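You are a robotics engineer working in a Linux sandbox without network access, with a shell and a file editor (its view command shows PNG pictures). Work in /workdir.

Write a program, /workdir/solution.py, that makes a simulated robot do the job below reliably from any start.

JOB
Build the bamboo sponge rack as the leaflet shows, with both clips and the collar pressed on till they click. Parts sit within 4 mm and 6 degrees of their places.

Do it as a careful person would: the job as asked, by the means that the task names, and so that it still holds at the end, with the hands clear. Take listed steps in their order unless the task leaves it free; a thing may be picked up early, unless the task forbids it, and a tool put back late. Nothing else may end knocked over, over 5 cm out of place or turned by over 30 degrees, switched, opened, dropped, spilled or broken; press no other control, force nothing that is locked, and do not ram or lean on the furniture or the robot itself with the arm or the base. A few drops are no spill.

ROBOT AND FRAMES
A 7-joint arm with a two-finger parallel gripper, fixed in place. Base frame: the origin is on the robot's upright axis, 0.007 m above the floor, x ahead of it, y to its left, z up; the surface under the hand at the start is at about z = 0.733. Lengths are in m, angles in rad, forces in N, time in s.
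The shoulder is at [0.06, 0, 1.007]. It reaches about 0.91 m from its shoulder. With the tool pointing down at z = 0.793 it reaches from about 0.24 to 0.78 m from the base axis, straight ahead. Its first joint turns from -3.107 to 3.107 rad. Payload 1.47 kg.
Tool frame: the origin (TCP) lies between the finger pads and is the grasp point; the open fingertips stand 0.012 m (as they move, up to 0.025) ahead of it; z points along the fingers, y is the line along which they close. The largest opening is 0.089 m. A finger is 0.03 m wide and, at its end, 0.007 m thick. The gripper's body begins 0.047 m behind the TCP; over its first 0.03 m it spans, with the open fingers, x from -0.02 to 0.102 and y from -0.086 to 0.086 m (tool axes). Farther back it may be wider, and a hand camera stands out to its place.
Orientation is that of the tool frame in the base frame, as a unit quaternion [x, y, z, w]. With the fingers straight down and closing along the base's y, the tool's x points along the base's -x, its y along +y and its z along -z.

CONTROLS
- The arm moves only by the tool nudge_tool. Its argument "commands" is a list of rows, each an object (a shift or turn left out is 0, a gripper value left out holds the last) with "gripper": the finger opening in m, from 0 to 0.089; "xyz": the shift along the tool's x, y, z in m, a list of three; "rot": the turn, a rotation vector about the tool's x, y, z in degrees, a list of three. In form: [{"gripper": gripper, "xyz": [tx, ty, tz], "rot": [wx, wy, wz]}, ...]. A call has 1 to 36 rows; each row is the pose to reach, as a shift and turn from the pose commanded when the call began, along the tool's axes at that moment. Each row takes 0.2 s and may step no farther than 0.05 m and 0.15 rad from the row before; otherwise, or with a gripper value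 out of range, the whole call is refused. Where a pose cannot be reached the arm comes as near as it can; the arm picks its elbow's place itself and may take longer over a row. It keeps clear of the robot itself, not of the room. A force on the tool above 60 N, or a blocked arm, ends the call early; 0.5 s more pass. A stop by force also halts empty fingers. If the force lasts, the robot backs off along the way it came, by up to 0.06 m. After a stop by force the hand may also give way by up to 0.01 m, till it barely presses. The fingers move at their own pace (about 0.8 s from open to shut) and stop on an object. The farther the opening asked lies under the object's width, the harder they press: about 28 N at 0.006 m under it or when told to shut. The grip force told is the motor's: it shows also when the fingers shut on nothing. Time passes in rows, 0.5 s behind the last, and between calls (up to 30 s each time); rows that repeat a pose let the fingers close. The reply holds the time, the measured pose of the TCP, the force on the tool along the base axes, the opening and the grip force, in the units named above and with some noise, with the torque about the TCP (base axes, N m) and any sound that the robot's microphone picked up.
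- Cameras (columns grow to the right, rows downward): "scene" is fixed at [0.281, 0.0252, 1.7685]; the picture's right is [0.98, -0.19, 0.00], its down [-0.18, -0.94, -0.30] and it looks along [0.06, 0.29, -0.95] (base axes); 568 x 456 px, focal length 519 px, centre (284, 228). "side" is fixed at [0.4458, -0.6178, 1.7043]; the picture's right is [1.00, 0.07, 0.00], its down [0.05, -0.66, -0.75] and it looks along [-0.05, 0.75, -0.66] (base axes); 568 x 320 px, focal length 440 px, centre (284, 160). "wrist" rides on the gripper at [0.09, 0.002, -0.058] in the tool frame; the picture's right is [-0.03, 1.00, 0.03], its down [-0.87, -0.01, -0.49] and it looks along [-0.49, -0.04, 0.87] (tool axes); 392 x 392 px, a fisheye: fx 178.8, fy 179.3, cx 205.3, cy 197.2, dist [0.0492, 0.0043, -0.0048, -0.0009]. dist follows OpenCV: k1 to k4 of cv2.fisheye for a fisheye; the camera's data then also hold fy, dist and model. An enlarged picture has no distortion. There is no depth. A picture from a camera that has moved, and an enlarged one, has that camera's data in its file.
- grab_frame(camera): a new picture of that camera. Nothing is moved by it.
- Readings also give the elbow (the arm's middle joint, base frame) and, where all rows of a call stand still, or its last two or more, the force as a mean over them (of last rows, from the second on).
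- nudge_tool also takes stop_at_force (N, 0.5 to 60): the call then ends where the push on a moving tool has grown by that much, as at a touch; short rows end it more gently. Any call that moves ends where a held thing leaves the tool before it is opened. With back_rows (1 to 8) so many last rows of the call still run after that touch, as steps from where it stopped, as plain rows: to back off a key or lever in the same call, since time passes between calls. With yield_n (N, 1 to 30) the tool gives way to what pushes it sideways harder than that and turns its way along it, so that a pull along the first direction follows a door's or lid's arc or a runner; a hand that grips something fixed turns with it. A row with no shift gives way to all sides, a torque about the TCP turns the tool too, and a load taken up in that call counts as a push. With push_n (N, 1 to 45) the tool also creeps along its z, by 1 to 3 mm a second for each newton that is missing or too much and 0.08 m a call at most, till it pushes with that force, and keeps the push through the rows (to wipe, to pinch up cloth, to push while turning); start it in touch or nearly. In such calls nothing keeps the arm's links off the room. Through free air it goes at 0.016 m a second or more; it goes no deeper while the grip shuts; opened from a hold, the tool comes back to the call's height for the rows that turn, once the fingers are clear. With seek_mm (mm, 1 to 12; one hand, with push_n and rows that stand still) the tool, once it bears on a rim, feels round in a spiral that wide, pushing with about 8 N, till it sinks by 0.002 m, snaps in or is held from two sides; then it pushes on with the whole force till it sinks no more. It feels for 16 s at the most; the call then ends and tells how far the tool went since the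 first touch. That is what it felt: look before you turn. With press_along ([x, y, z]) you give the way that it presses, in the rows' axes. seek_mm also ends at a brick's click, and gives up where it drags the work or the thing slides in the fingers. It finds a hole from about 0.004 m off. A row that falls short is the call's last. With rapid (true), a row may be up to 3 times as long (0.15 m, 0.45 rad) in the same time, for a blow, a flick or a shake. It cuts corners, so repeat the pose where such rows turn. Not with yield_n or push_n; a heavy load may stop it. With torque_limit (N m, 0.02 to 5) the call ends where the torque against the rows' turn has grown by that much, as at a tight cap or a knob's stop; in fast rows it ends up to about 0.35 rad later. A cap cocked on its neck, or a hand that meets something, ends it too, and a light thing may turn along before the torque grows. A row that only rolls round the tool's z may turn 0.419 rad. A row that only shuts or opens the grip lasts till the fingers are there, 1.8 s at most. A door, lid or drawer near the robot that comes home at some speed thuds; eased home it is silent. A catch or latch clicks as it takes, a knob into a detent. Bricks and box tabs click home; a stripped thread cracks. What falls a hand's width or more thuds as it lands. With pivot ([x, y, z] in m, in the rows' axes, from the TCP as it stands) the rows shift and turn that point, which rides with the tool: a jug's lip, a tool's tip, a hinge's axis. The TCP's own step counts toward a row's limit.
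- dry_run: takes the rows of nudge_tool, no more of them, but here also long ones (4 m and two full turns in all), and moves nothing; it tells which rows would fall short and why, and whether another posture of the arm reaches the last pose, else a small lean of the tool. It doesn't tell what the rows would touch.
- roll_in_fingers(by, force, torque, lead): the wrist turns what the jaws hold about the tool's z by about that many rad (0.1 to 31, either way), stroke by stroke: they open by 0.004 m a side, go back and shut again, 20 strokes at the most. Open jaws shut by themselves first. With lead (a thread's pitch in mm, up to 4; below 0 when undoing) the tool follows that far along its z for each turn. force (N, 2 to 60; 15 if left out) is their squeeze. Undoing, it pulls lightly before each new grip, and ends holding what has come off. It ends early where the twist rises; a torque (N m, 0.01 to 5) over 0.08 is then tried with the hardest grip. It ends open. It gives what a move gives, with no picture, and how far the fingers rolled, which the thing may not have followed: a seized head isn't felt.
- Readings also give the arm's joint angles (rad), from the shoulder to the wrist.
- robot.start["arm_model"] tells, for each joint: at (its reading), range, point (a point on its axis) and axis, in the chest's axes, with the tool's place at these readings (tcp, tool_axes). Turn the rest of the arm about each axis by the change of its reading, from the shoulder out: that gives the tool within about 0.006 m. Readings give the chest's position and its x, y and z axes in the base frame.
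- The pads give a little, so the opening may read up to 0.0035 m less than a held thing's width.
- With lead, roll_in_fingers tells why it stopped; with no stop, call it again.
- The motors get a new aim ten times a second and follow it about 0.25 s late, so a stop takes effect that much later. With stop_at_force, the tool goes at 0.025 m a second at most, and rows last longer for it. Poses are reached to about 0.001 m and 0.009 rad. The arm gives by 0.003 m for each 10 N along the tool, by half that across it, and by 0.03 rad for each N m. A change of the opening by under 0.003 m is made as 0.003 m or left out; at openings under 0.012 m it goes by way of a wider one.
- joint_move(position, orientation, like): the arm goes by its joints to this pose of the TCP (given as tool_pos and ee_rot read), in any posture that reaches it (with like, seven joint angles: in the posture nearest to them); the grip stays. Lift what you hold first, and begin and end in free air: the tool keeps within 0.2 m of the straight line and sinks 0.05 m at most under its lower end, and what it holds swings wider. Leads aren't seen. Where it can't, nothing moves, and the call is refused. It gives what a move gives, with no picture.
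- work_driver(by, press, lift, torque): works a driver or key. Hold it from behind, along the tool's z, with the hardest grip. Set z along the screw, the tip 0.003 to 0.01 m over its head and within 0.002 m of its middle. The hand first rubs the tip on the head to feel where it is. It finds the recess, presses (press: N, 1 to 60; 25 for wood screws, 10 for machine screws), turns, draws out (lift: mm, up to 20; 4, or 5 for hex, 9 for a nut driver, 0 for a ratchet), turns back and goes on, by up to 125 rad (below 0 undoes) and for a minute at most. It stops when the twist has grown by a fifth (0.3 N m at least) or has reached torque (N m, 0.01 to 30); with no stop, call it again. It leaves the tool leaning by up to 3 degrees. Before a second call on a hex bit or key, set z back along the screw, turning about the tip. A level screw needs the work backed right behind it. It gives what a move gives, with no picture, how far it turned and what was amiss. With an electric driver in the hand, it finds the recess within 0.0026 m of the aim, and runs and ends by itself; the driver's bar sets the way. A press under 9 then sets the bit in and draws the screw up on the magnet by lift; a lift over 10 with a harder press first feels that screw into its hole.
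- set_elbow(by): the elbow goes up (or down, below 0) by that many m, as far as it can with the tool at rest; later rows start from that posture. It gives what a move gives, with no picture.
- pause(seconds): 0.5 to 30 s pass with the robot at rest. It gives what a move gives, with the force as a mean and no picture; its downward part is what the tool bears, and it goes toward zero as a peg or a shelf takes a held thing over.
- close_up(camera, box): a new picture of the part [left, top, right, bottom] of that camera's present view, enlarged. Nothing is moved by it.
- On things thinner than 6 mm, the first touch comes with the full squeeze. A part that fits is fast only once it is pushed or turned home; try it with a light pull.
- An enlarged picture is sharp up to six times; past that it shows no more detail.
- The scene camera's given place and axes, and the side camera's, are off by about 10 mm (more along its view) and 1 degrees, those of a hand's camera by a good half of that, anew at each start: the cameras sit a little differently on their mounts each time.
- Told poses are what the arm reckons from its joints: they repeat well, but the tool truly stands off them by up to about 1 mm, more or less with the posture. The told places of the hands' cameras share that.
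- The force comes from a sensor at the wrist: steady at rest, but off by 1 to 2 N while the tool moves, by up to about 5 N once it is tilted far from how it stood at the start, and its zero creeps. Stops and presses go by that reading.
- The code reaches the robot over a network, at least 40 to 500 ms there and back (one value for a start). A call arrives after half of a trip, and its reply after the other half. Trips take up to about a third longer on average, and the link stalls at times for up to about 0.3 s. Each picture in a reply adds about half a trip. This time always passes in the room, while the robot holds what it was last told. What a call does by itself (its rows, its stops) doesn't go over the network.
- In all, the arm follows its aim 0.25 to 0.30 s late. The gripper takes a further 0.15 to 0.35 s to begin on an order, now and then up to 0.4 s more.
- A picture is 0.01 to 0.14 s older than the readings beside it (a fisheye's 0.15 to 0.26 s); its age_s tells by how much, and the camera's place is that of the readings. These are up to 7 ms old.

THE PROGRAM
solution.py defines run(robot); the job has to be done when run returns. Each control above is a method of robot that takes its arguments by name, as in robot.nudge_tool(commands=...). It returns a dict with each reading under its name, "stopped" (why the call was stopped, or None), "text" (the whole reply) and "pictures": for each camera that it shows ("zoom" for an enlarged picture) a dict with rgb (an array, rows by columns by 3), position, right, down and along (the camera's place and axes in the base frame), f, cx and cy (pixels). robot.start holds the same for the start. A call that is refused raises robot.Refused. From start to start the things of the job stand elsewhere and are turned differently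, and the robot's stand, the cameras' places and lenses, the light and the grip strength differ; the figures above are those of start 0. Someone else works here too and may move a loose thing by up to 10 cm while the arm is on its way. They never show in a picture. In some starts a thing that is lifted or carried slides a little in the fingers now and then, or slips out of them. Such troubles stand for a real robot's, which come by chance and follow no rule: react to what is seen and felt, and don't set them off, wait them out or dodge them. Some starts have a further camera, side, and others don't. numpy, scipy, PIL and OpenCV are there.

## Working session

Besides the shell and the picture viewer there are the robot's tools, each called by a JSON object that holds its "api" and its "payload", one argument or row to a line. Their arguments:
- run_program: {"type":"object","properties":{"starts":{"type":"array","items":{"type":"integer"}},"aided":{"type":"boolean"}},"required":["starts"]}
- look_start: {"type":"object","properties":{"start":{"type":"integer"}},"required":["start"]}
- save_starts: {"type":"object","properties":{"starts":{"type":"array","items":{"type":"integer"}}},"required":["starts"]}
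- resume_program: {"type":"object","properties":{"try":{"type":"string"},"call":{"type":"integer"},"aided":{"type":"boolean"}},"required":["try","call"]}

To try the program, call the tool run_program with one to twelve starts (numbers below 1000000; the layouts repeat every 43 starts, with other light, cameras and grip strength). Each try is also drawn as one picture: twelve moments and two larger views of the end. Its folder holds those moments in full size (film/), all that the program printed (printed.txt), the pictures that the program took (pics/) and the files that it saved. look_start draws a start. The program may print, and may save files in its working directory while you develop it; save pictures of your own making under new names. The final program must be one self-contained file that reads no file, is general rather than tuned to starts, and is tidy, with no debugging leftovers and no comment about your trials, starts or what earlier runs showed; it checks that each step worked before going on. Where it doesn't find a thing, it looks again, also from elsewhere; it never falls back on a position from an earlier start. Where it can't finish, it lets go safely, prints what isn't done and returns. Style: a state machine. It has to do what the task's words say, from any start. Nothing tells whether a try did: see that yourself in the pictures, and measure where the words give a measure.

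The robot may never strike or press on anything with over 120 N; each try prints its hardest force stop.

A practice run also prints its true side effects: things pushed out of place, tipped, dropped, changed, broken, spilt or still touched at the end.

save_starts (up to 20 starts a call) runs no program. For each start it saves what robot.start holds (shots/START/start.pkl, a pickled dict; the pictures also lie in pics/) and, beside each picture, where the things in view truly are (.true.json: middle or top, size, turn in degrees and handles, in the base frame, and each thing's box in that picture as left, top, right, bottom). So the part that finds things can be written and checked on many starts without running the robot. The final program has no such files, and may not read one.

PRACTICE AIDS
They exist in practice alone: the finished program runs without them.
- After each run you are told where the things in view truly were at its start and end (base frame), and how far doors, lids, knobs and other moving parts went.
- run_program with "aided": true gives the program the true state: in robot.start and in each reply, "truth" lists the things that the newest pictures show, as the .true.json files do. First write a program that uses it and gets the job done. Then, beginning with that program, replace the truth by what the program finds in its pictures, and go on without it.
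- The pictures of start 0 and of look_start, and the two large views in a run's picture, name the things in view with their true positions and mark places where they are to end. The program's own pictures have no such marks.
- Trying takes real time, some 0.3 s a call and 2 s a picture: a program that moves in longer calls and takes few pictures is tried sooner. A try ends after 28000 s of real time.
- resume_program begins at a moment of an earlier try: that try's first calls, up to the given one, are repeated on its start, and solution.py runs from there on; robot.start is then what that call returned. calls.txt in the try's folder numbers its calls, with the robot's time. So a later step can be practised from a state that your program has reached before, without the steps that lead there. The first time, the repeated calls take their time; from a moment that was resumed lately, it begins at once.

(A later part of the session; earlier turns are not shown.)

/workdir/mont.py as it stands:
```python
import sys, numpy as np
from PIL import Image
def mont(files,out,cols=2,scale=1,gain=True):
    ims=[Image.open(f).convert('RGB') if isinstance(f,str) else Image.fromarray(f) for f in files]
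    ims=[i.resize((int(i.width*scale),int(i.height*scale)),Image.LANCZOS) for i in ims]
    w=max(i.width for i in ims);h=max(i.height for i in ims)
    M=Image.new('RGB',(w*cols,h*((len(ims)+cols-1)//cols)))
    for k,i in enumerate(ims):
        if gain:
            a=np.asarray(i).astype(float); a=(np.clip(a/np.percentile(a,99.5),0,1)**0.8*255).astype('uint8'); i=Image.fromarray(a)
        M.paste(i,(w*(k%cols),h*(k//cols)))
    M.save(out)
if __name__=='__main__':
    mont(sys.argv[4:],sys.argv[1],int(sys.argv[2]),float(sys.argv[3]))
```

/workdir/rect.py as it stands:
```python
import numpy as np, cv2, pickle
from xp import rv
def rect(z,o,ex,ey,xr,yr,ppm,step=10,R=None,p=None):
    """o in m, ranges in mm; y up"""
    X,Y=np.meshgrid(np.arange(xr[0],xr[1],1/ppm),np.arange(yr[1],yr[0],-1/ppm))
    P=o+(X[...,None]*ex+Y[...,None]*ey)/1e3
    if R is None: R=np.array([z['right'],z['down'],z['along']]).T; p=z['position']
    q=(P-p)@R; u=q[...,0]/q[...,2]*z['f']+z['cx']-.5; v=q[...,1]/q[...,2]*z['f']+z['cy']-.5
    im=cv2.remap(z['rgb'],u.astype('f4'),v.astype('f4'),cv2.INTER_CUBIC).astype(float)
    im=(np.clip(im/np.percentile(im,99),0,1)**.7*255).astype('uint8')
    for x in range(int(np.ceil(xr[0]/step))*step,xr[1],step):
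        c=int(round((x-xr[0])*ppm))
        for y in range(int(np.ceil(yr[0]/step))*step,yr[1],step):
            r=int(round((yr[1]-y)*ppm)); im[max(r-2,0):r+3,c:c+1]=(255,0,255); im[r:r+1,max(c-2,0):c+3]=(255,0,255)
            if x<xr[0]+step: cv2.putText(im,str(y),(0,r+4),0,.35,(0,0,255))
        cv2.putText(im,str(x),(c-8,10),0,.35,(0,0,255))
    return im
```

View /tmp/a.png

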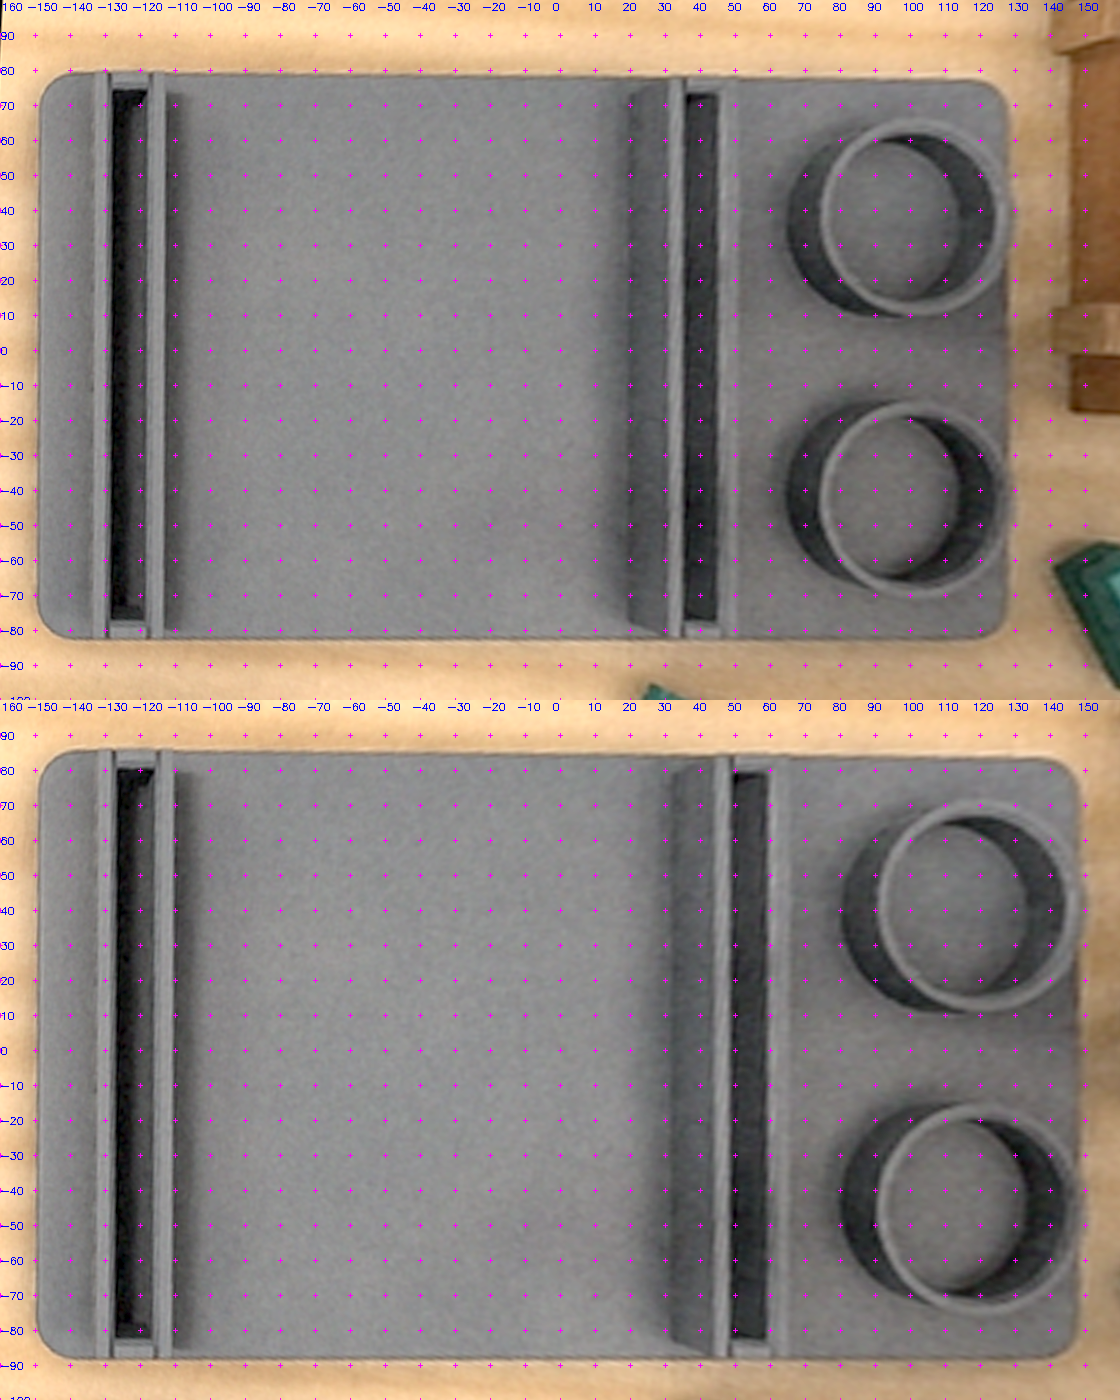

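```bash
mkdir -p /workdir/src; cd /workdir; cat > src/a_head.py <<'E'
"""Builds the bamboo sponge rack: end panels, slats, rail, clips, holders, collar.

Parts are found and followed by fitting their edge models to close-ups of the scene and wrist
cameras. Poses are 4x4 matrices in the robot's base frame. The rack's frame lies under the middle
of its base, x toward the two rings, y toward the leaflet.
"""
import itertools
from collections import namedtuple

import cv2
import numpy as np
from scipy.optimize import least_squares
from scipy.spatial.transform import Rotation

MM = 0.001
X, Y, Z = np.eye(3)


# ------------------------------------------------------------------------------------------ poses

def pose(position=(0, 0, 0), turn=(0, 0, 0)):
    """A pose from a position and a rotation vector or matrix."""
    out = np.eye(4)
    turn = np.array(turn, float)
    out[:3, :3] = turn if turn.ndim == 2 else cv2.Rodrigues(turn)[0]
    out[:3, 3] = position
    return out


def inverse(frame):
    return pose(-frame[:3, :3].T @ frame[:3, 3], frame[:3, :3].T)


def carry(frame, points):
    return np.asarray(points) @ frame[:3, :3].T + frame[:3, 3]


def shifted(frame, shift):
    return pose(shift) @ frame


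def turn_of(frame):
    return Rotation.from_matrix(frame[..., :3, :3]).as_rotvec()


def unit(vector):
    return vector / np.maximum(np.linalg.norm(vector, axis=-1, keepdims=True), 1e-12)


def angle_between(a, b):
    return float(np.arccos(np.clip(unit(a) @ unit(b), -1, 1)))


def turn_onto(a, b):
    """The shortest rotation vector that takes direction a to direction b."""
    return unit(np.cross(a, b)) * angle_between(a, b)


def turned(frame, turn, about=None):
    """The pose turned about a point, by default its own origin."""
    about = frame[:3, 3] if about is None else about
    return pose(about, turn) @ pose(-about) @ frame


def distance(a, b):
    return float(np.linalg.norm(a[:3, 3] - b[:3, 3]))


# ----------------------------------------------------------------------------------------- shapes

class Solid:
    """A union of boxes, for sight lines and clearances."""

    def __init__(self, frames, halves):
        self.frames = np.array(frames, float).reshape(-1, 4, 4)
        self.halves = np.array(halves, float).reshape(-1, 3)

    @staticmethod
    def of_corners(corners):
        corners = np.array(corners, float)
        return Solid([pose(c.mean(0)) for c in corners], np.abs(corners[:, 1] - corners[:, 0]) / 2)

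    @staticmethod
    def union(solids):
        solids = [Solid([], []), *solids]
        return Solid(np.concatenate([s.frames for s in solids]), np.concatenate([s.halves for s in solids]))

    def at(self, frame):
        return Solid(frame @ self.frames, self.halves)

    def _local(self, points):
        frames = self.frames.astype(np.float32)
        return frames[:, :3, :3].transpose(0, 2, 1) @ (points.T.astype(np.float32) - frames[:, :3, 3:])

    def hides(self, points, eye):
        """Which of the points cannot be seen from the eye."""
        start = self._local(points + 0.6 * MM * unit(eye - points))
        way = self._local(eye[None]) - start
        way[way == 0] = 1e-9
        half = np.maximum(self.halves - 0.1 * MM, 0).astype(np.float32)[:, :, None]
        middle, spread = -start / way, half / np.abs(way)
        enter, leave = (middle - spread).max(1), (middle + spread).min(1)
        return ((enter < leave) & (leave > 0) & (leave < 1)).any(0)

    def gaps(self, points):
        """Each point's distance from the solid, negative inside."""
        over = np.abs(self._local(points)) - self.halves.astype(np.float32)[:, :, None]
        gaps = np.sqrt((np.maximum(over, 0) ** 2).sum(1)) + np.minimum(over.max(1), 0)
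        return gaps.min(0, initial=1.0)

    def corners(self):
        signs = np.array(list(itertools.product((-1, 1), repeat=3)))
        local = self.halves[:, None] * signs
        return (local @ self.frames[:, :3, :3].transpose(0, 2, 1) + self.frames[:, None, :3, 3]).reshape(-1, 3)

    def gap(self, points, limit=0.02):
        """The least distance of any of the points, told up to the limit."""
        corners = self.corners()
        near = ((points > corners.min(0) - limit) & (points < corners.max(0) + limit)).all(1)
        return float(self.gaps(points[near]).min(initial=limit))

    def cloud(self, step):
        """Points all over the boxes' faces."""
        out = []
        for frame, half in zip(self.frames, self.halves):
            ticks = [np.linspace(-1, 1, 2 + int(2 * h / step)) for h in half]
            grid = np.stack(np.meshgrid(*ticks), -1).reshape(-1, 3)
            out.append(carry(frame, grid[np.abs(grid).max(1) == 1] * half))
        return np.concatenate(out)


class Shape:
    """A thing's edges and volume. It is drawn in millimetres; `done` scales it to metres."""

    def __init__(self, step=3.0):
        self.step = step
        self._rows, self._frames, self._halves, self._walls = [], [], [], []

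    def line(self, a, b, normal, other):
        count = max(1, int(np.linalg.norm(b - a) / self.step + 0.37))
        for k in range(count):
            self._rows.append([a + (b - a) * (k + 0.5) / count, unit(b - a), normal, other])

    def prism(self, outline, low, high, axes=(X, Y, Z), caps=(-1, 1)):
        """The edges of an anticlockwise outline drawn out along the third axis."""
        u, v, w = axes
        corners = [a * u + b * v for a, b in outline]
        sides = [unit(b - a) for a, b in zip(corners, corners[1:] + corners[:1])]
        normals = [(side @ v) * u - (side @ u) * v for side in sides]
        for k, (a, b) in enumerate(zip(corners, corners[1:] + corners[:1])):
            for cap in caps:
                level = (high if cap > 0 else low) * w
                self.line(a + level, b + level, normals[k], cap * w)
            if normals[k] @ normals[k - 1] < 0.85:
                self.line(a + low * w, a + high * w, normals[k], normals[k - 1])

    def fill(self, a, b, frame=np.eye(4)):
        self._frames.append(frame @ pose(np.add(a, b) / 2))
        self._halves.append(np.abs(np.subtract(b, a)) / 2)

    def block(self, a, b):
        self.prism([(a[0], a[1]), (b[0], a[1]), (b[0], b[1]), (a[0], b[1])], a[2], b[2])
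        self.fill(a, b)

    def lathe(self, profile, frame=np.eye(4)):
        """The rims and outer walls of an anticlockwise (radius, height) profile turned about z."""
        profile = np.array(profile, float)
        normals = unit(np.diff(profile, axis=0))[:, ::-1] * [1, -1]
        for k, (radius, height) in enumerate(profile[1:-1], 1):
            count = 4 * max(4, int(1.6 * radius / self.step))
            for angle in np.arange(count) * 2 * np.pi / count:
                out, along, up = (frame @ pose(turn=angle * Z))[:3, :3].T
                faces = [n[0] * out + n[1] * up for n in normals[k - 1:k + 1]]
                self._rows.append([frame[:3, 3] + radius * out + height * up, along, *faces])
        for (radius, low), (_, high), normal in zip(profile, profile[1:], normals):
            if normal[0] > 0.999:
                count = max(2, int((high - low) / self.step + 0.37))
                for height in low + (high - low) * (np.arange(count) + 0.5) / count:
                    self._walls += [[*carry(frame, height * Z), side * radius, *frame[:3, 2]] for side in (-1, 1)]

    def fill_tube(self, inner, outer, low, high, frame=np.eye(4)):
        for angle in np.arange(16) * np.pi / 8:
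            self.fill((inner, -0.19 * outer, low), (0.98 * outer, 0.19 * outer, high), frame @ pose(turn=angle * Z))

    def fill_rod(self, radius, low, high, frame=np.eye(4)):
        a, b = radius * np.cos(np.pi / 8), radius * np.sin(np.pi / 8)
        for angle in np.arange(4) * np.pi / 4:
            self.fill((-a, -b, low), (a, b, high), frame @ pose(turn=angle * Z))

    def done(self, scale):
        size = scale * MM
        self.points, self.tangents, *self.faces = np.array(self._rows).transpose(1, 0, 2)
        self.points = self.points * size
        self.walls = np.array(self._walls).reshape(-1, 7) * ([size] * 4 + [1] * 3)
        self.solid = Solid(self._frames, np.array(self._halves) * size)
        self.solid.frames[:, :3, 3] *= size
        self.corners = self.solid.corners()
        return self

    def edges_from(self, eye):
        """Points and directions of the edges and outlines that show from an eye in the shape's frame."""
        sight = unit(eye - self.points)
        facing = np.maximum(*[(face * sight).sum(1) for face in self.faces]) > 0.03
        centre, radius, axis = self.walls[:, :3], self.walls[:, 3:4], self.walls[:, 4:]
        across = np.cross(axis, eye - centre)
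        ratio = np.clip(radius / np.maximum(np.linalg.norm(across, axis=1, keepdims=True), 1e-9), -1, 1)
        outline = centre + radius * (ratio * np.cross(unit(across), axis) + np.sqrt(1 - ratio ** 2) * unit(across))
        beside = np.abs(ratio[:, 0]) < 0.8
        points = np.concatenate([self.points[facing], outline[beside]])
        tangents = np.concatenate([self.tangents[facing], axis[beside]])
        shown = ~self.solid.hides(points, eye) & (np.abs((tangents * unit(eye - points)).sum(1)) < 0.97)
        return points[shown], tangents[shown]


E
cat > src/c_fit.py <<'E'
# ----------------------------------------------------------------------------------- edge fitting

def camera_pose(picture):
    axes = np.array([picture["right"], picture["down"], picture["along"]]).T
    return pose(picture["position"], Rotation.from_matrix(axes).as_matrix())


class View:
    """An undistorted picture, its camera and its colour gradients."""

    def __init__(self, picture, camera, blind=Solid([], [])):
        self.camera, self.blind = camera, blind
        self.rgb = np.ascontiguousarray(picture["rgb"])
        self.focal = float(picture["f"])
        self.centre = np.array([picture["cx"], picture["cy"]]) - 0.5
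        self.tones = cv2.GaussianBlur(np.log(self.rgb.astype(np.float32) + 0.25 * self.rgb.mean()), (0, 0), 0.8)
        self.tones = self.tones.astype(np.float32)
        self.slopes = [cv2.Sobel(self.tones, -1, 1 - k, k, scale=1 / 8) for k in (0, 1)]
        self.faint = 0.003 + 1.5 * float(np.median(np.linalg.norm(self.slopes[0][::3, ::3], axis=2)))

    @property
    def eye(self):
        return self.camera[:3, 3]

    def pixels(self, in_camera):
        return in_camera[..., :2] / np.maximum(in_camera[..., 2:], 1e-4) * self.focal + self.centre

    def project(self, points):
        return self.pixels(carry(inverse(self.camera), points))

    def holds(self, pixels, margin=3):
        return ((pixels > margin) & (pixels < np.array(self.rgb.shape[1::-1]) - 1 - margin)).all(-1)

    def edges_near(self, pixels, normals, reach, count):
        """Offsets along the normals, and strengths from 0 to 1, of the clearest edges about each pixel."""
        steps = np.arange(-reach - 1, reach + 2)
        normals = normals.astype(np.float32)[:, None]
        along = normals[..., ::-1] * np.float32([-1, 1])
        line = (pixels[:, None] + steps[:, None] * normals).astype(np.float32)
        du, dv = [sum(cv2.remap(slope, line + k * along, None, cv2.INTER_LINEAR) for k in (-1.5, 0, 1.5)) / 3
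                  for slope in self.slopes]
        rise = np.linalg.norm(du * normals[..., :1] + dv * normals[..., 1:], axis=2)
        skew = np.linalg.norm(du * along[..., :1] + dv * along[..., 1:], axis=2)[:, 1:-1]
        before, here, after = rise[:, :-2], rise[:, 1:-1], rise[:, 2:]
        clear = np.where((here > before) & (here >= after), np.maximum(here - 1.5 * skew - 0.5 * self.faint, 0), 0)
        offsets = steps[1:-1] + 0.5 * (after - before) / np.maximum(2 * here - before - after, 1e-6)
        best = np.argsort(-clear, axis=1)[:, :count]
        clear = np.take_along_axis(clear, best, 1)
        offsets = np.where(clear > 0, np.take_along_axis(offsets, best, 1), 0)
        return offsets.astype(np.float32), (clear / (clear + self.faint)).astype(np.float32)


Sight = namedtuple("Sight", "view shape in_camera screen")
Sight.__doc__ = "A shape in a view: in_camera(values) gives its pose there, and screen is what may hide it."
Fit = namedtuple("Fit", "values support count spread supports")


def edge_samples(sight, values, spread):
    """The visible edge points' pixels, normals, pixels per metre and normal shifts per spread of each value."""
    view, frame = sight.view, sight.in_camera(values)
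    points, tangents = sight.shape.edges_from(np.linalg.inv(frame)[:3, 3])
    local = carry(frame, points)
    shown = view.holds(view.pixels(local)) & (local[:, 2] > 0.015)
    shown[shown] = ~Solid.union([sight.screen, view.blind]).hides(carry(view.camera, local[shown]), view.eye)
    points, local = points[shown], local[shown]
    pixels = view.pixels(local)
    normals = unit(view.pixels(carry(frame, points + 1e-4 * tangents[shown])) - pixels)[:, ::-1] * [1, -1]
    moved = [view.pixels(carry(sight.in_camera(values + 0.001 * step), points)) for step in np.diag(spread)]
    return pixels, normals, view.focal / local[:, 2], 1000 * ((np.array(moved) - pixels) * normals).sum(2).T


def settle(starts, prior, shifts, offsets, strengths, widths, weight):
    """Lets each start slide onto the nearest edges while their pull narrows; gives the ends and their hits."""
    shifts = shifts.astype(np.float32)
    for width in widths:
        width = width.astype(np.float32)
        misses = offsets - (starts.astype(np.float32) @ shifts.T)[..., None]
        pulls = strengths * np.exp(-0.5 * np.minimum((misses / width[:, None]) ** 2, 50))
        shares = pulls / (pulls.sum(2, keepdims=True) + 0.15) * (weight / width ** 2)[:, None]
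        firmness = (shifts.T * shares.sum(2)[:, None]).astype(float) @ shifts + np.eye(len(prior))
        drive = (shares * misses).sum(2) @ shifts + prior - starts
        starts = starts + np.linalg.solve(firmness, drive[..., None])[..., 0]
    return starts, pulls.max(2), firmness


def fit_edges(sights, spread, tries=24):
    """The values, about zero within their spread, at which the shapes' edges lie on those of the pictures."""
    spread = np.asarray(spread, float)
    values = np.zeros(len(spread))
    for share in ((1.0, 0.2, 0.0) if tries else (0.0, 0.0)):
        found, owners = [], []
        for number, sight in enumerate(sights):
            pixels, normals, zoom, shifts = edge_samples(sight, values, spread)
            if len(pixels) < 4:
                continue
            some = slice(None, None, 1 + len(pixels) // 200 if share else 1)
            doubt = share * np.linalg.norm(shifts[some], axis=1)
            reach = int(np.clip(2.2 * np.percentile(doubt, 90) + 1.2 * MM * np.median(zoom), 4, 70))
            edges = sight.view.edges_near(pixels[some], normals[some], reach, 6 if share else 3)
            found.append((shifts[some], *edges, zoom[some], doubt))
            owners += [number] * len(doubt)
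        if len(owners) < 12:
            return Fit(values, 0.0, 0, spread, np.zeros(len(sights)))
        shifts, offsets, strengths, zoom, doubt = map(np.concatenate, zip(*found))
        narrow = np.maximum(0.7, 0.25 * MM * zoom)
        wide = np.maximum(2 * narrow, 0.4 * doubt)
        widths = [wide * (narrow / wide) ** min(1, k / 7) for k in range(10)]
        starts = share * np.random.default_rng(0).normal(size=(max(1, int(tries * share ** 0.5)), len(spread)))
        starts[0] = 0
        prior = -values / spread
        ends, hits, firmness = settle(starts, prior, shifts, offsets, strengths, widths, 0.5)
        best = np.argmax(hits.mean(1) - 0.002 * ((ends - prior) ** 2).sum(1))
        values = values + ends[best] * spread
    counts = np.bincount(owners, minlength=len(sights))
    supports = np.bincount(owners, hits[best], len(sights)) / np.maximum(counts, 1)
    left = spread * np.sqrt(np.diag(np.linalg.inv(firmness[best])))
    return Fit(values, float(hits[best].mean()), len(owners), left, supports)


def fit_pose(shape, guess, views, spread, screen=Solid([], []), about=None, tries=24):
    """Fits a pose. The spread is that of three shifts and three turns in the frame `about`."""
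    about = pose(guess[:3, 3]) if about is None else about
    rest = inverse(about) @ guess

    def seen_from(view):
        front = inverse(view.camera) @ about
        return lambda values: front @ pose(values[:3], values[3:]) @ rest

    fit = fit_edges([Sight(view, shape, seen_from(view), screen) for view in views], spread, tries)
    return about @ pose(fit.values[:3], fit.values[3:]) @ rest, fit


E
cat > meas.py <<'E'
import pickle,time
exec(open('/workdir/src/a_head.py').read()); exec(open('/workdir/src/c_fit.py').read())
from mont import mont
np.set_printoptions(precision=2,suppress=True,linewidth=170)
def rounded(a,b,r,n=4):
    return [((a-r)*sx+r*np.cos(t),(b-r)*sy+r*np.sin(t)) for q,(sx,sy) in enumerate([(1,1),(-1,1),(-1,-1),(1,-1)]) for t in (q+np.arange(n+1)/n)*np.pi/2]
def base(d):
    s=Shape(4)
    s.prism(rounded(d['L'],d['W'],d['cr']),0,d['h'],caps=(1,)); s.fill((-d['L']+3,-d['W']+3,0),(d['L']-3,d['W']-3,d['h']))
    h,H,wi,wo,c,li,lo=[d[k] for k in 'h H wi wo c li lo'.split()]
    for x in (d['x0'],d['x1']):
        for g in (-1,1):
            s.prism([(g*x+wi,h),(g*x+wo,h),(g*x+wo,H),(g*x+wi+c,H),(g*x+wi,H-d['cz'])],-lo,lo,(g*X,Z,Y)); s.fill((x+g*wi,-lo,h),(x+g*wo,lo,H-c));s.fill((x+g*(wi+c),-lo,h),(x+g*wo,lo,H))
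            s.prism([(li,h),(lo,h),(lo,H),(li+c,H),(li,H-d['cz'])],x-wi,x+wi,(g*Y,Z,X),caps=()); s.fill((x-wi,g*li,h),(x+wi,g*lo,H-c))
    for g in (-1,1):
        f=pose((d['rx'],g*d['ry'],0))
        s.lathe([(40,h),(d['ro'],h),(d['ro'],d['rh']),(d['ri']+d['rc'],d['rh']),(d['ri'],d['rh']-d['rc']),(d['ri'],h),(0,h)],f); s.fill_tube(d['ri'],d['ro'],h,d['rh']-1,f)
    return s.done(1)
def draw(view,items,gain=True,k=2):
    im=cv2.resize(view.rgb,None,fx=k,fy=k,interpolation=cv2.INTER_CUBIC).astype(float); im=(np.clip(im/np.percentile(im,99),0,1)**.7*255).astype('uint8')
    for sh,T in items:
        p,t=sh.edges_from(carry(inverse(T),view.eye)); p=carry(T,p); p=p[~view.blind.hides(p,view.eye)]
        for u in view.project(p):
            u=np.round((u+.5)*k-1).astype(int)
            if (u>=0).all(): im[u[1]:u[1]+2,u[0]:u[0]+2]=(255,0,255)
    return im
def fit_dims(fn,d,free,placed,sig=1.,extra=None):
    """placed: list of (view, in_camera(values)); extra: spreads of pose values"""
    d=dict(d); v=np.zeros(len(extra)); d0=dict(d)
    for it,wmm in enumerate((1,.6,.4,.3,.25)):
        sh=fn(d); alt=[fn({**d,k:d[k]+1e-4}) for k in free]; out=[]
        for view,ic in placed:
            T=ic(v); eye=inverse(T)[:3,3]
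            p,t=sh.edges_from(eye); loc=carry(T,p); px=view.pixels(loc); ok=view.holds(px)&~view.blind.hides(carry(view.camera,loc),view.eye)
            if ok.sum()<4: continue
            n=unit(view.pixels(carry(T,p+1e-4*t))-px)[:,::-1]*[1,-1]
            J=[((view.pixels(carry(ic(v+1e-3*e),p))-px)*n).sum(1)*1e3 for e in np.diag(extra)]
            from scipy.spatial import cKDTree
            for a in alt:
                q=a.edges_from(eye)[0]; dd,ii=cKDTree(q).query(p); ok&=dd<1e-6
                J.append(((view.pixels(carry(T,q[ii]))-px)*n).sum(1)*1e4*sig)
            zoom=(view.focal/loc[:,2])[ok]
            o,s_=view.edges_near(px[ok],n[ok],int(3+2.5*wmm*MM*np.median(zoom)),4)
            out.append((np.array(J).T[ok],o,s_,zoom))
        J,o,s_,zoom=map(np.concatenate,zip(*out))
        prior=np.r_[-v/extra,[(d0[k]-d[k])/sig for k in free]]
        e,h,F=settle(np.zeros((1,J.shape[1])),prior,J,o,s_,[np.maximum(.7,wmm*MM*zoom)]*8,.5)
        v=v+e[0,:len(v)]*extra
        for k,x in zip(free,e[0,len(v):]): d[k]+=x*sig
    print('support',h.mean().round(2),{k:round(float(x),2) for k,x in d.items()})
    return d,v
E
cat > m1.py <<'E'
from meas import *
A=pickle.load(open('runs/006_start16/pics.pkl','rb')); P=A['pics']+pickle.load(open('runs/005_start16/pics.pkl','rb'))['pics']
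d=dict(L=147,W=85.5,cr=10,h=9,H=30.4,wi=5.4,wo=9.8,c=1.3,cz=1.3,li=75,lo=80,x0=-120,x1=41,rx=107,ry=41,ro=28.3,ri=24.8,rc=1,rh=22)
sh=base(d); B=pose([.421,.428,.750],np.radians(-47)*Z)
V=[View(p,camera_pose(p)) for i,p in enumerate(P) if (p['tag']=='base' or i in(57+14,57+18,29)) and p['cam']=='wrist']
sp=np.array([.002]*3+[.001,.001,.01]+[.005]*3+[.01]*3)
def mk(v): return lambda x: inverse(v.camera@pose(x[6:9],x[9:12]))@B@pose(x[:3],x[3:6])
t=time.time();f=fit_edges([Sight(v,sh,mk(v),Solid([],[])) for v in V[0:9:3]],sp,40);print(time.time()-t,f.values*1e3,f.supports)
x=f.values; B=B@pose(x[:3],x[3:6]); C=pose(x[6:9],x[9:12])
def mk(v,k): return lambda x: inverse(v.camera@C@pose(x[6:9]+x[k:k+3],x[9:12]+x[k+3:k+6]))@B@pose(x[:3],x[3:6])
keys=[];idx=[]
for v in V:
    k=[i for i,e in enumerate(keys) if np.linalg.norm(e-v.eye)<.0006]
    if not k: keys.append(v.eye);k=[len(keys)-1]
    idx.append(12+6*k[0])
pl=[(v,mk(v,k)) for v,k in zip(V,idx)]
d,x=fit_dims(base,d,[k for k in d if k!='H'],pl,1.5,np.r_[sp,([.0002]*3+[.001]*3)*len(keys)])
print(x[12:].reshape(-1,6)*1e3)
ims=[]
for i in (0,4,10,12):
    v=V[i]; ims.append(draw(v,[(base(d),v.camera@pl[i][1](x))]))
B=B@pose(x[:3],x[3:6]); C=C@pose(x[6:9],x[9:12]); print(B[:3,3]*1e3,np.degrees(turn_of(B)),C[:3,3]*1e3,np.degrees(turn_of(C)))
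pickle.dump((B,C,d),open('cal16.pkl','wb'))
mont(ims,'/tmp/a.png',2,gain=False)
E
python3 m1.py
```

```text
0.08971905708312988 [-0.56  0.11  1.42  0.8  -4.94  2.35  2.31 -0.16  4.97 -1.77  0.81 -7.36] [0.41 0.44 0.46]
support 0.66 {'L': 146.64, 'W': 84.96, 'cr': 10.65, 'h': 13.79, 'H': 30.4, 'wi': 5.28, 'wo': 9.62, 'c': -0.25, 'cz': 0.8, 'li': 74.61, 'lo': 79.15, 'x0': -121.07, 'x1': 40.19, 'rx': 106.66, 'ry': 40.81, 'ro': 28.43, 'ri': 24.31, 'rc': 0.12, 'rh': 24.39}
[[-0.22 -0.08  0.13 -0.3  -0.07  0.12]
 [ 0.28 -0.11 -0.2   0.01  0.2   0.78]
 [ 0.04  0.1   0.1   0.28 -0.06 -0.14]
 [-0.03  0.04  0.   -0.29 -0.14  0.2 ]
 [-0.04  0.02  0.04 -0.19  0.4   0.42]
 [ 0.13 -0.1  -0.19  0.1   0.17  0.62]
 [-0.04  0.23  0.08  0.43 -0.07 -0.59]
 [-0.11 -0.04  0.23 -0.79 -0.42 -1.11]
 [-0.08  0.09  0.01 -0.68 -0.37 -0.7 ]
 [ 0.02 -0.12 -0.07  0.92  0.09 -0.04]
 [ 0.04 -0.04 -0.13  0.44  0.33  0.47]]
[421.05 427.88 748.02] [ -0.03  -0.14 -46.84] [ 0.15 -2.83  5.49] [-0.53  0.44 -0.25]
```

View /tmp/a.png

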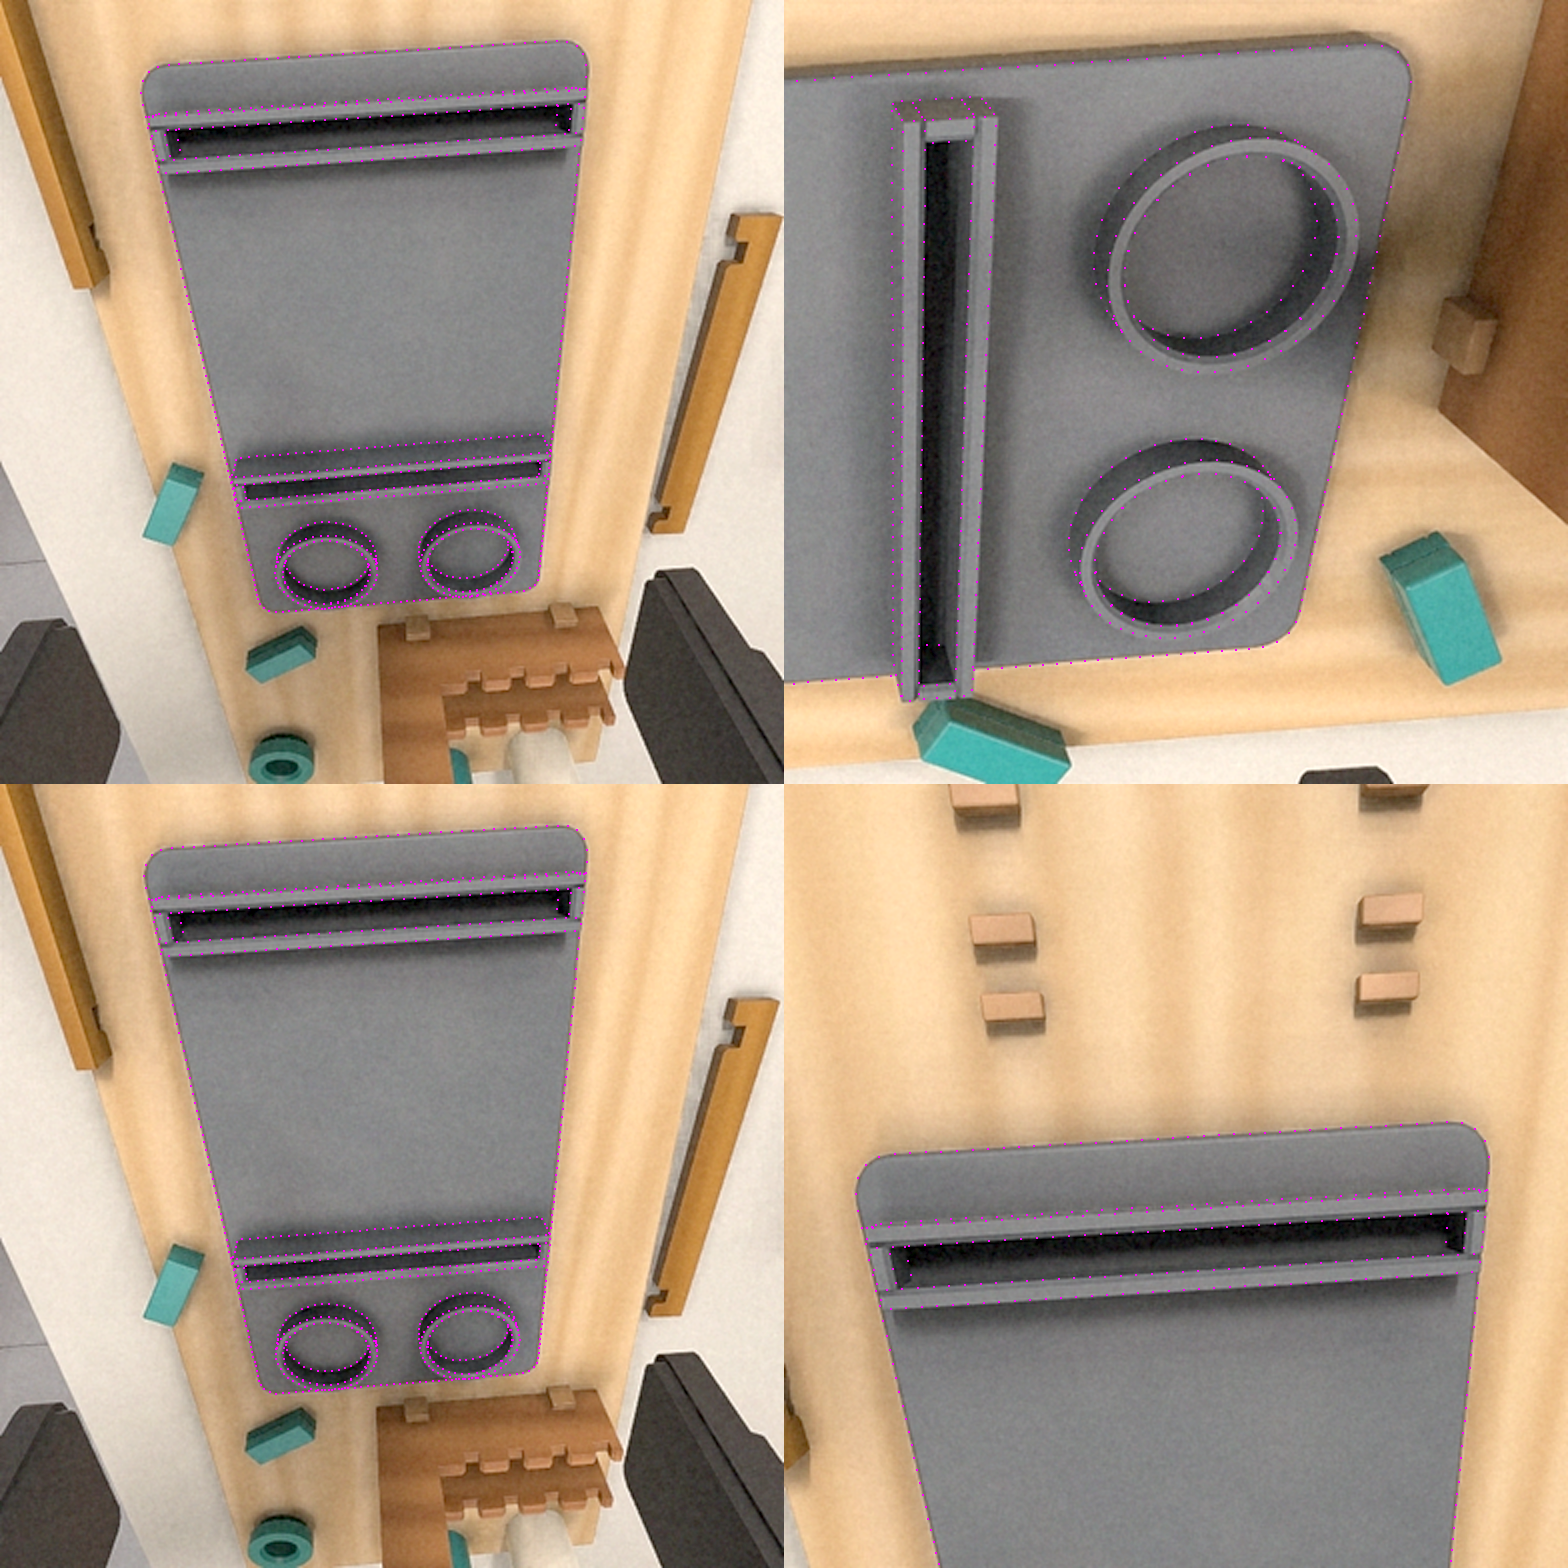

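```bash
cd /workdir; sed -i "s/,0,d\['h'\],caps=(1,))/,0,d['he'],caps=(1,))/; s/d\['W'\]-3,d\['h'\]))/d['W']-3,min(d['h'],d['he'],d['hr'])))/; s/(d\['ri'\],h),(0,h)\]/(d['ri'],d['hr']),(0,d['hr'])]/" meas.py
sed -i "s/^d=dict.*/d=dict(L=146.7,W=85,cr=10.6,h=11,he=11,hr=10,H=30.4,wi=5.2,wo=9.6,c=1.1,cz=1.3,li=74.6,lo=79.2,x0=-121,x1=40.2,rx=106.6,ry=40.8,ro=28.4,ri=24.3,rc=1,rh=23.5)/; s/np.array(\[.002\]\*3+\[.001,.001,.01\]/np.array([.001]*3+[.0005,.0005,.01]/; s/for i in (0,4,10,12)/for i in (4,9)/" m1.py; python3 m1.py
```

```text
0.09537196159362793 [ 0.08 -0.11  0.37  0.33 -1.65  4.22  0.9  -1.61  5.13 -5.92  5.38 -4.99] [0.5  0.53 0.53]
support 0.66 {'L': 146.63, 'W': 84.95, 'cr': 10.67, 'h': 13.78, 'he': 13.82, 'hr': 13.84, 'H': 30.4, 'wi': 5.27, 'wo': 9.62, 'c': -0.24, 'cz': 0.77, 'li': 74.59, 'lo': 79.15, 'x0': -121.09, 'x1': 40.17, 'rx': 106.64, 'ry': 40.82, 'ro': 28.43, 'ri': 24.31, 'rc': 0.12, 'rh': 24.42}
[[-0.21 -0.06  0.13  0.04 -0.04  0.16]
 [ 0.28 -0.1  -0.2  -0.03  0.01  0.61]
 [ 0.04  0.09  0.12 -0.01  0.1  -0.05]
 [-0.03  0.    0.01 -0.11 -0.16  0.2 ]
 [-0.03  0.04  0.05  0.14  0.44  0.5 ]
 [ 0.13 -0.09 -0.2   0.07 -0.01  0.45]
 [-0.03  0.22  0.1   0.13  0.08 -0.5 ]
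 [-0.13 -0.07  0.24 -0.7  -0.54 -1.14]
 [-0.1   0.1  -0.05 -0.73 -0.45 -0.67]
 [ 0.03 -0.13 -0.07  0.94  0.15 -0.03]
 [ 0.06 -0.01 -0.14  0.22  0.45  0.48]]
[420.99 427.93 748.2 ] [ -0.02  -0.09 -46.82] [ 0.12 -2.79  5.32] [-0.53  0.44 -0.27]
```

View /tmp/a.png

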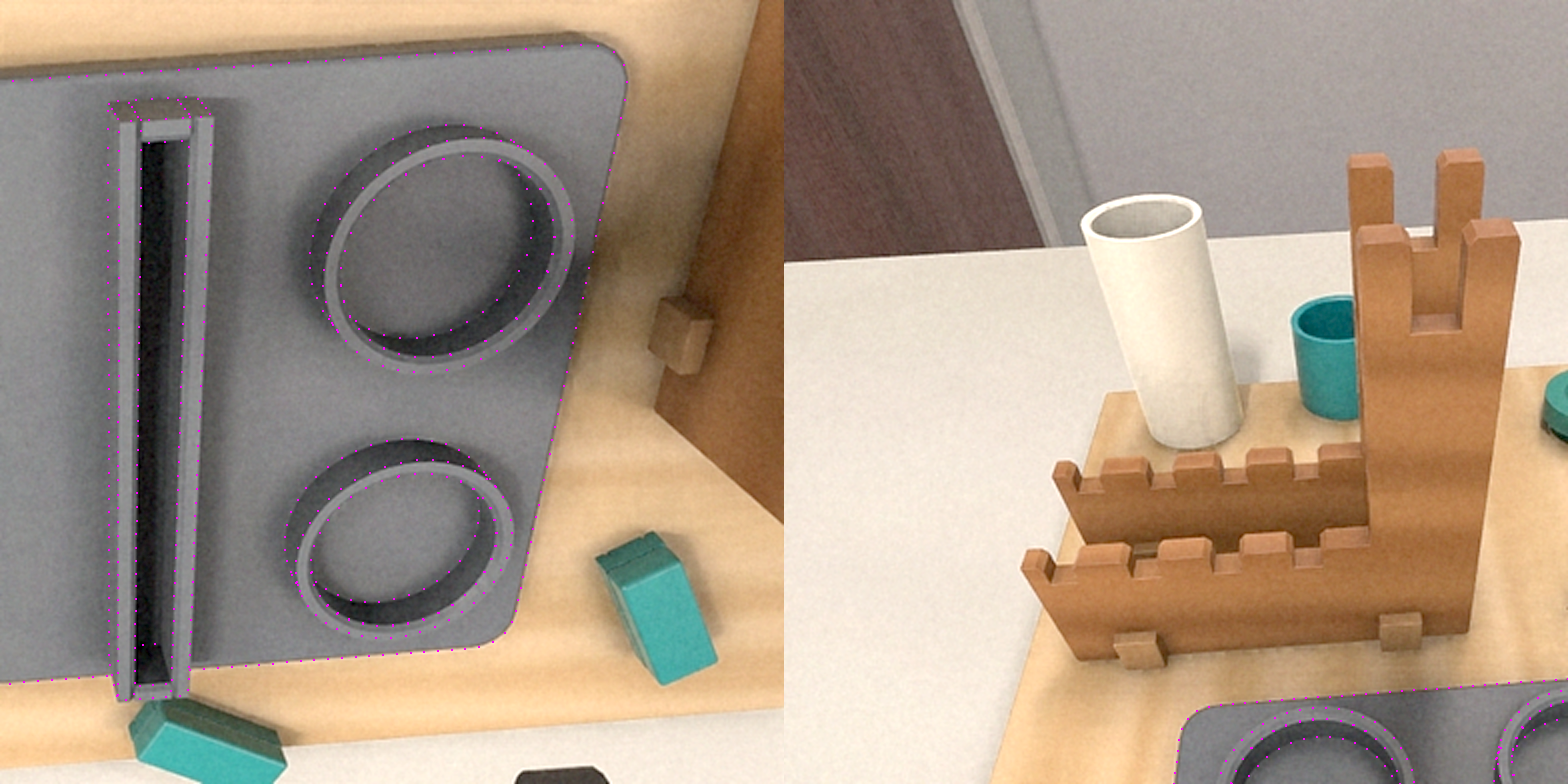

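```bash
cd /workdir; cat > m2.py <<'E'
from meas import *
from rect import rect
A=pickle.load(open('runs/006_start16/pics.pkl','rb')); P=A['pics']+pickle.load(open('runs/005_start16/pics.pkl','rb'))['pics']
B,C,d=pickle.load(open('cal16.pkl','rb')); B=pose([*B[:2,3],.750],turn_of(B)*Z)
def R(i,o,ex,ey,xr,yr,ppm,step=10):
    T=camera_pose(P[i])@C; return rect(P[i],carry(B,np.array(o)/1e3),B[:3,:3]@ex,B[:3,:3]@ey,xr,yr,ppm,step,T[:3,:3],T[:3,3])
if __name__=='__main__':
  mont([R(29,(180.3,57.5,0),-Y,Z,(-80,80),(-5,140),3.6),R(30,(180.3,57.5,0),-Y,Z,(30,80),(95,140),11.5,5),R(32,(180.3,57.5,0),-Y,Z,(-80,-15),(-5,52),9,5),R(31,(180.3,57.5,0),-Y,Z,(-20,45),(-5,52),9,5),
  R(57+12,(-121,0,28.5),X,Y,(-18,18),(55,87),16,2),R(57+11,(-121,0,28.5),X,Y,(-18,18),(-87,-55),16,2)],'/tmp/a.png',3,gain=False)
E
python3 m2.py
```

```text
(no output)
```

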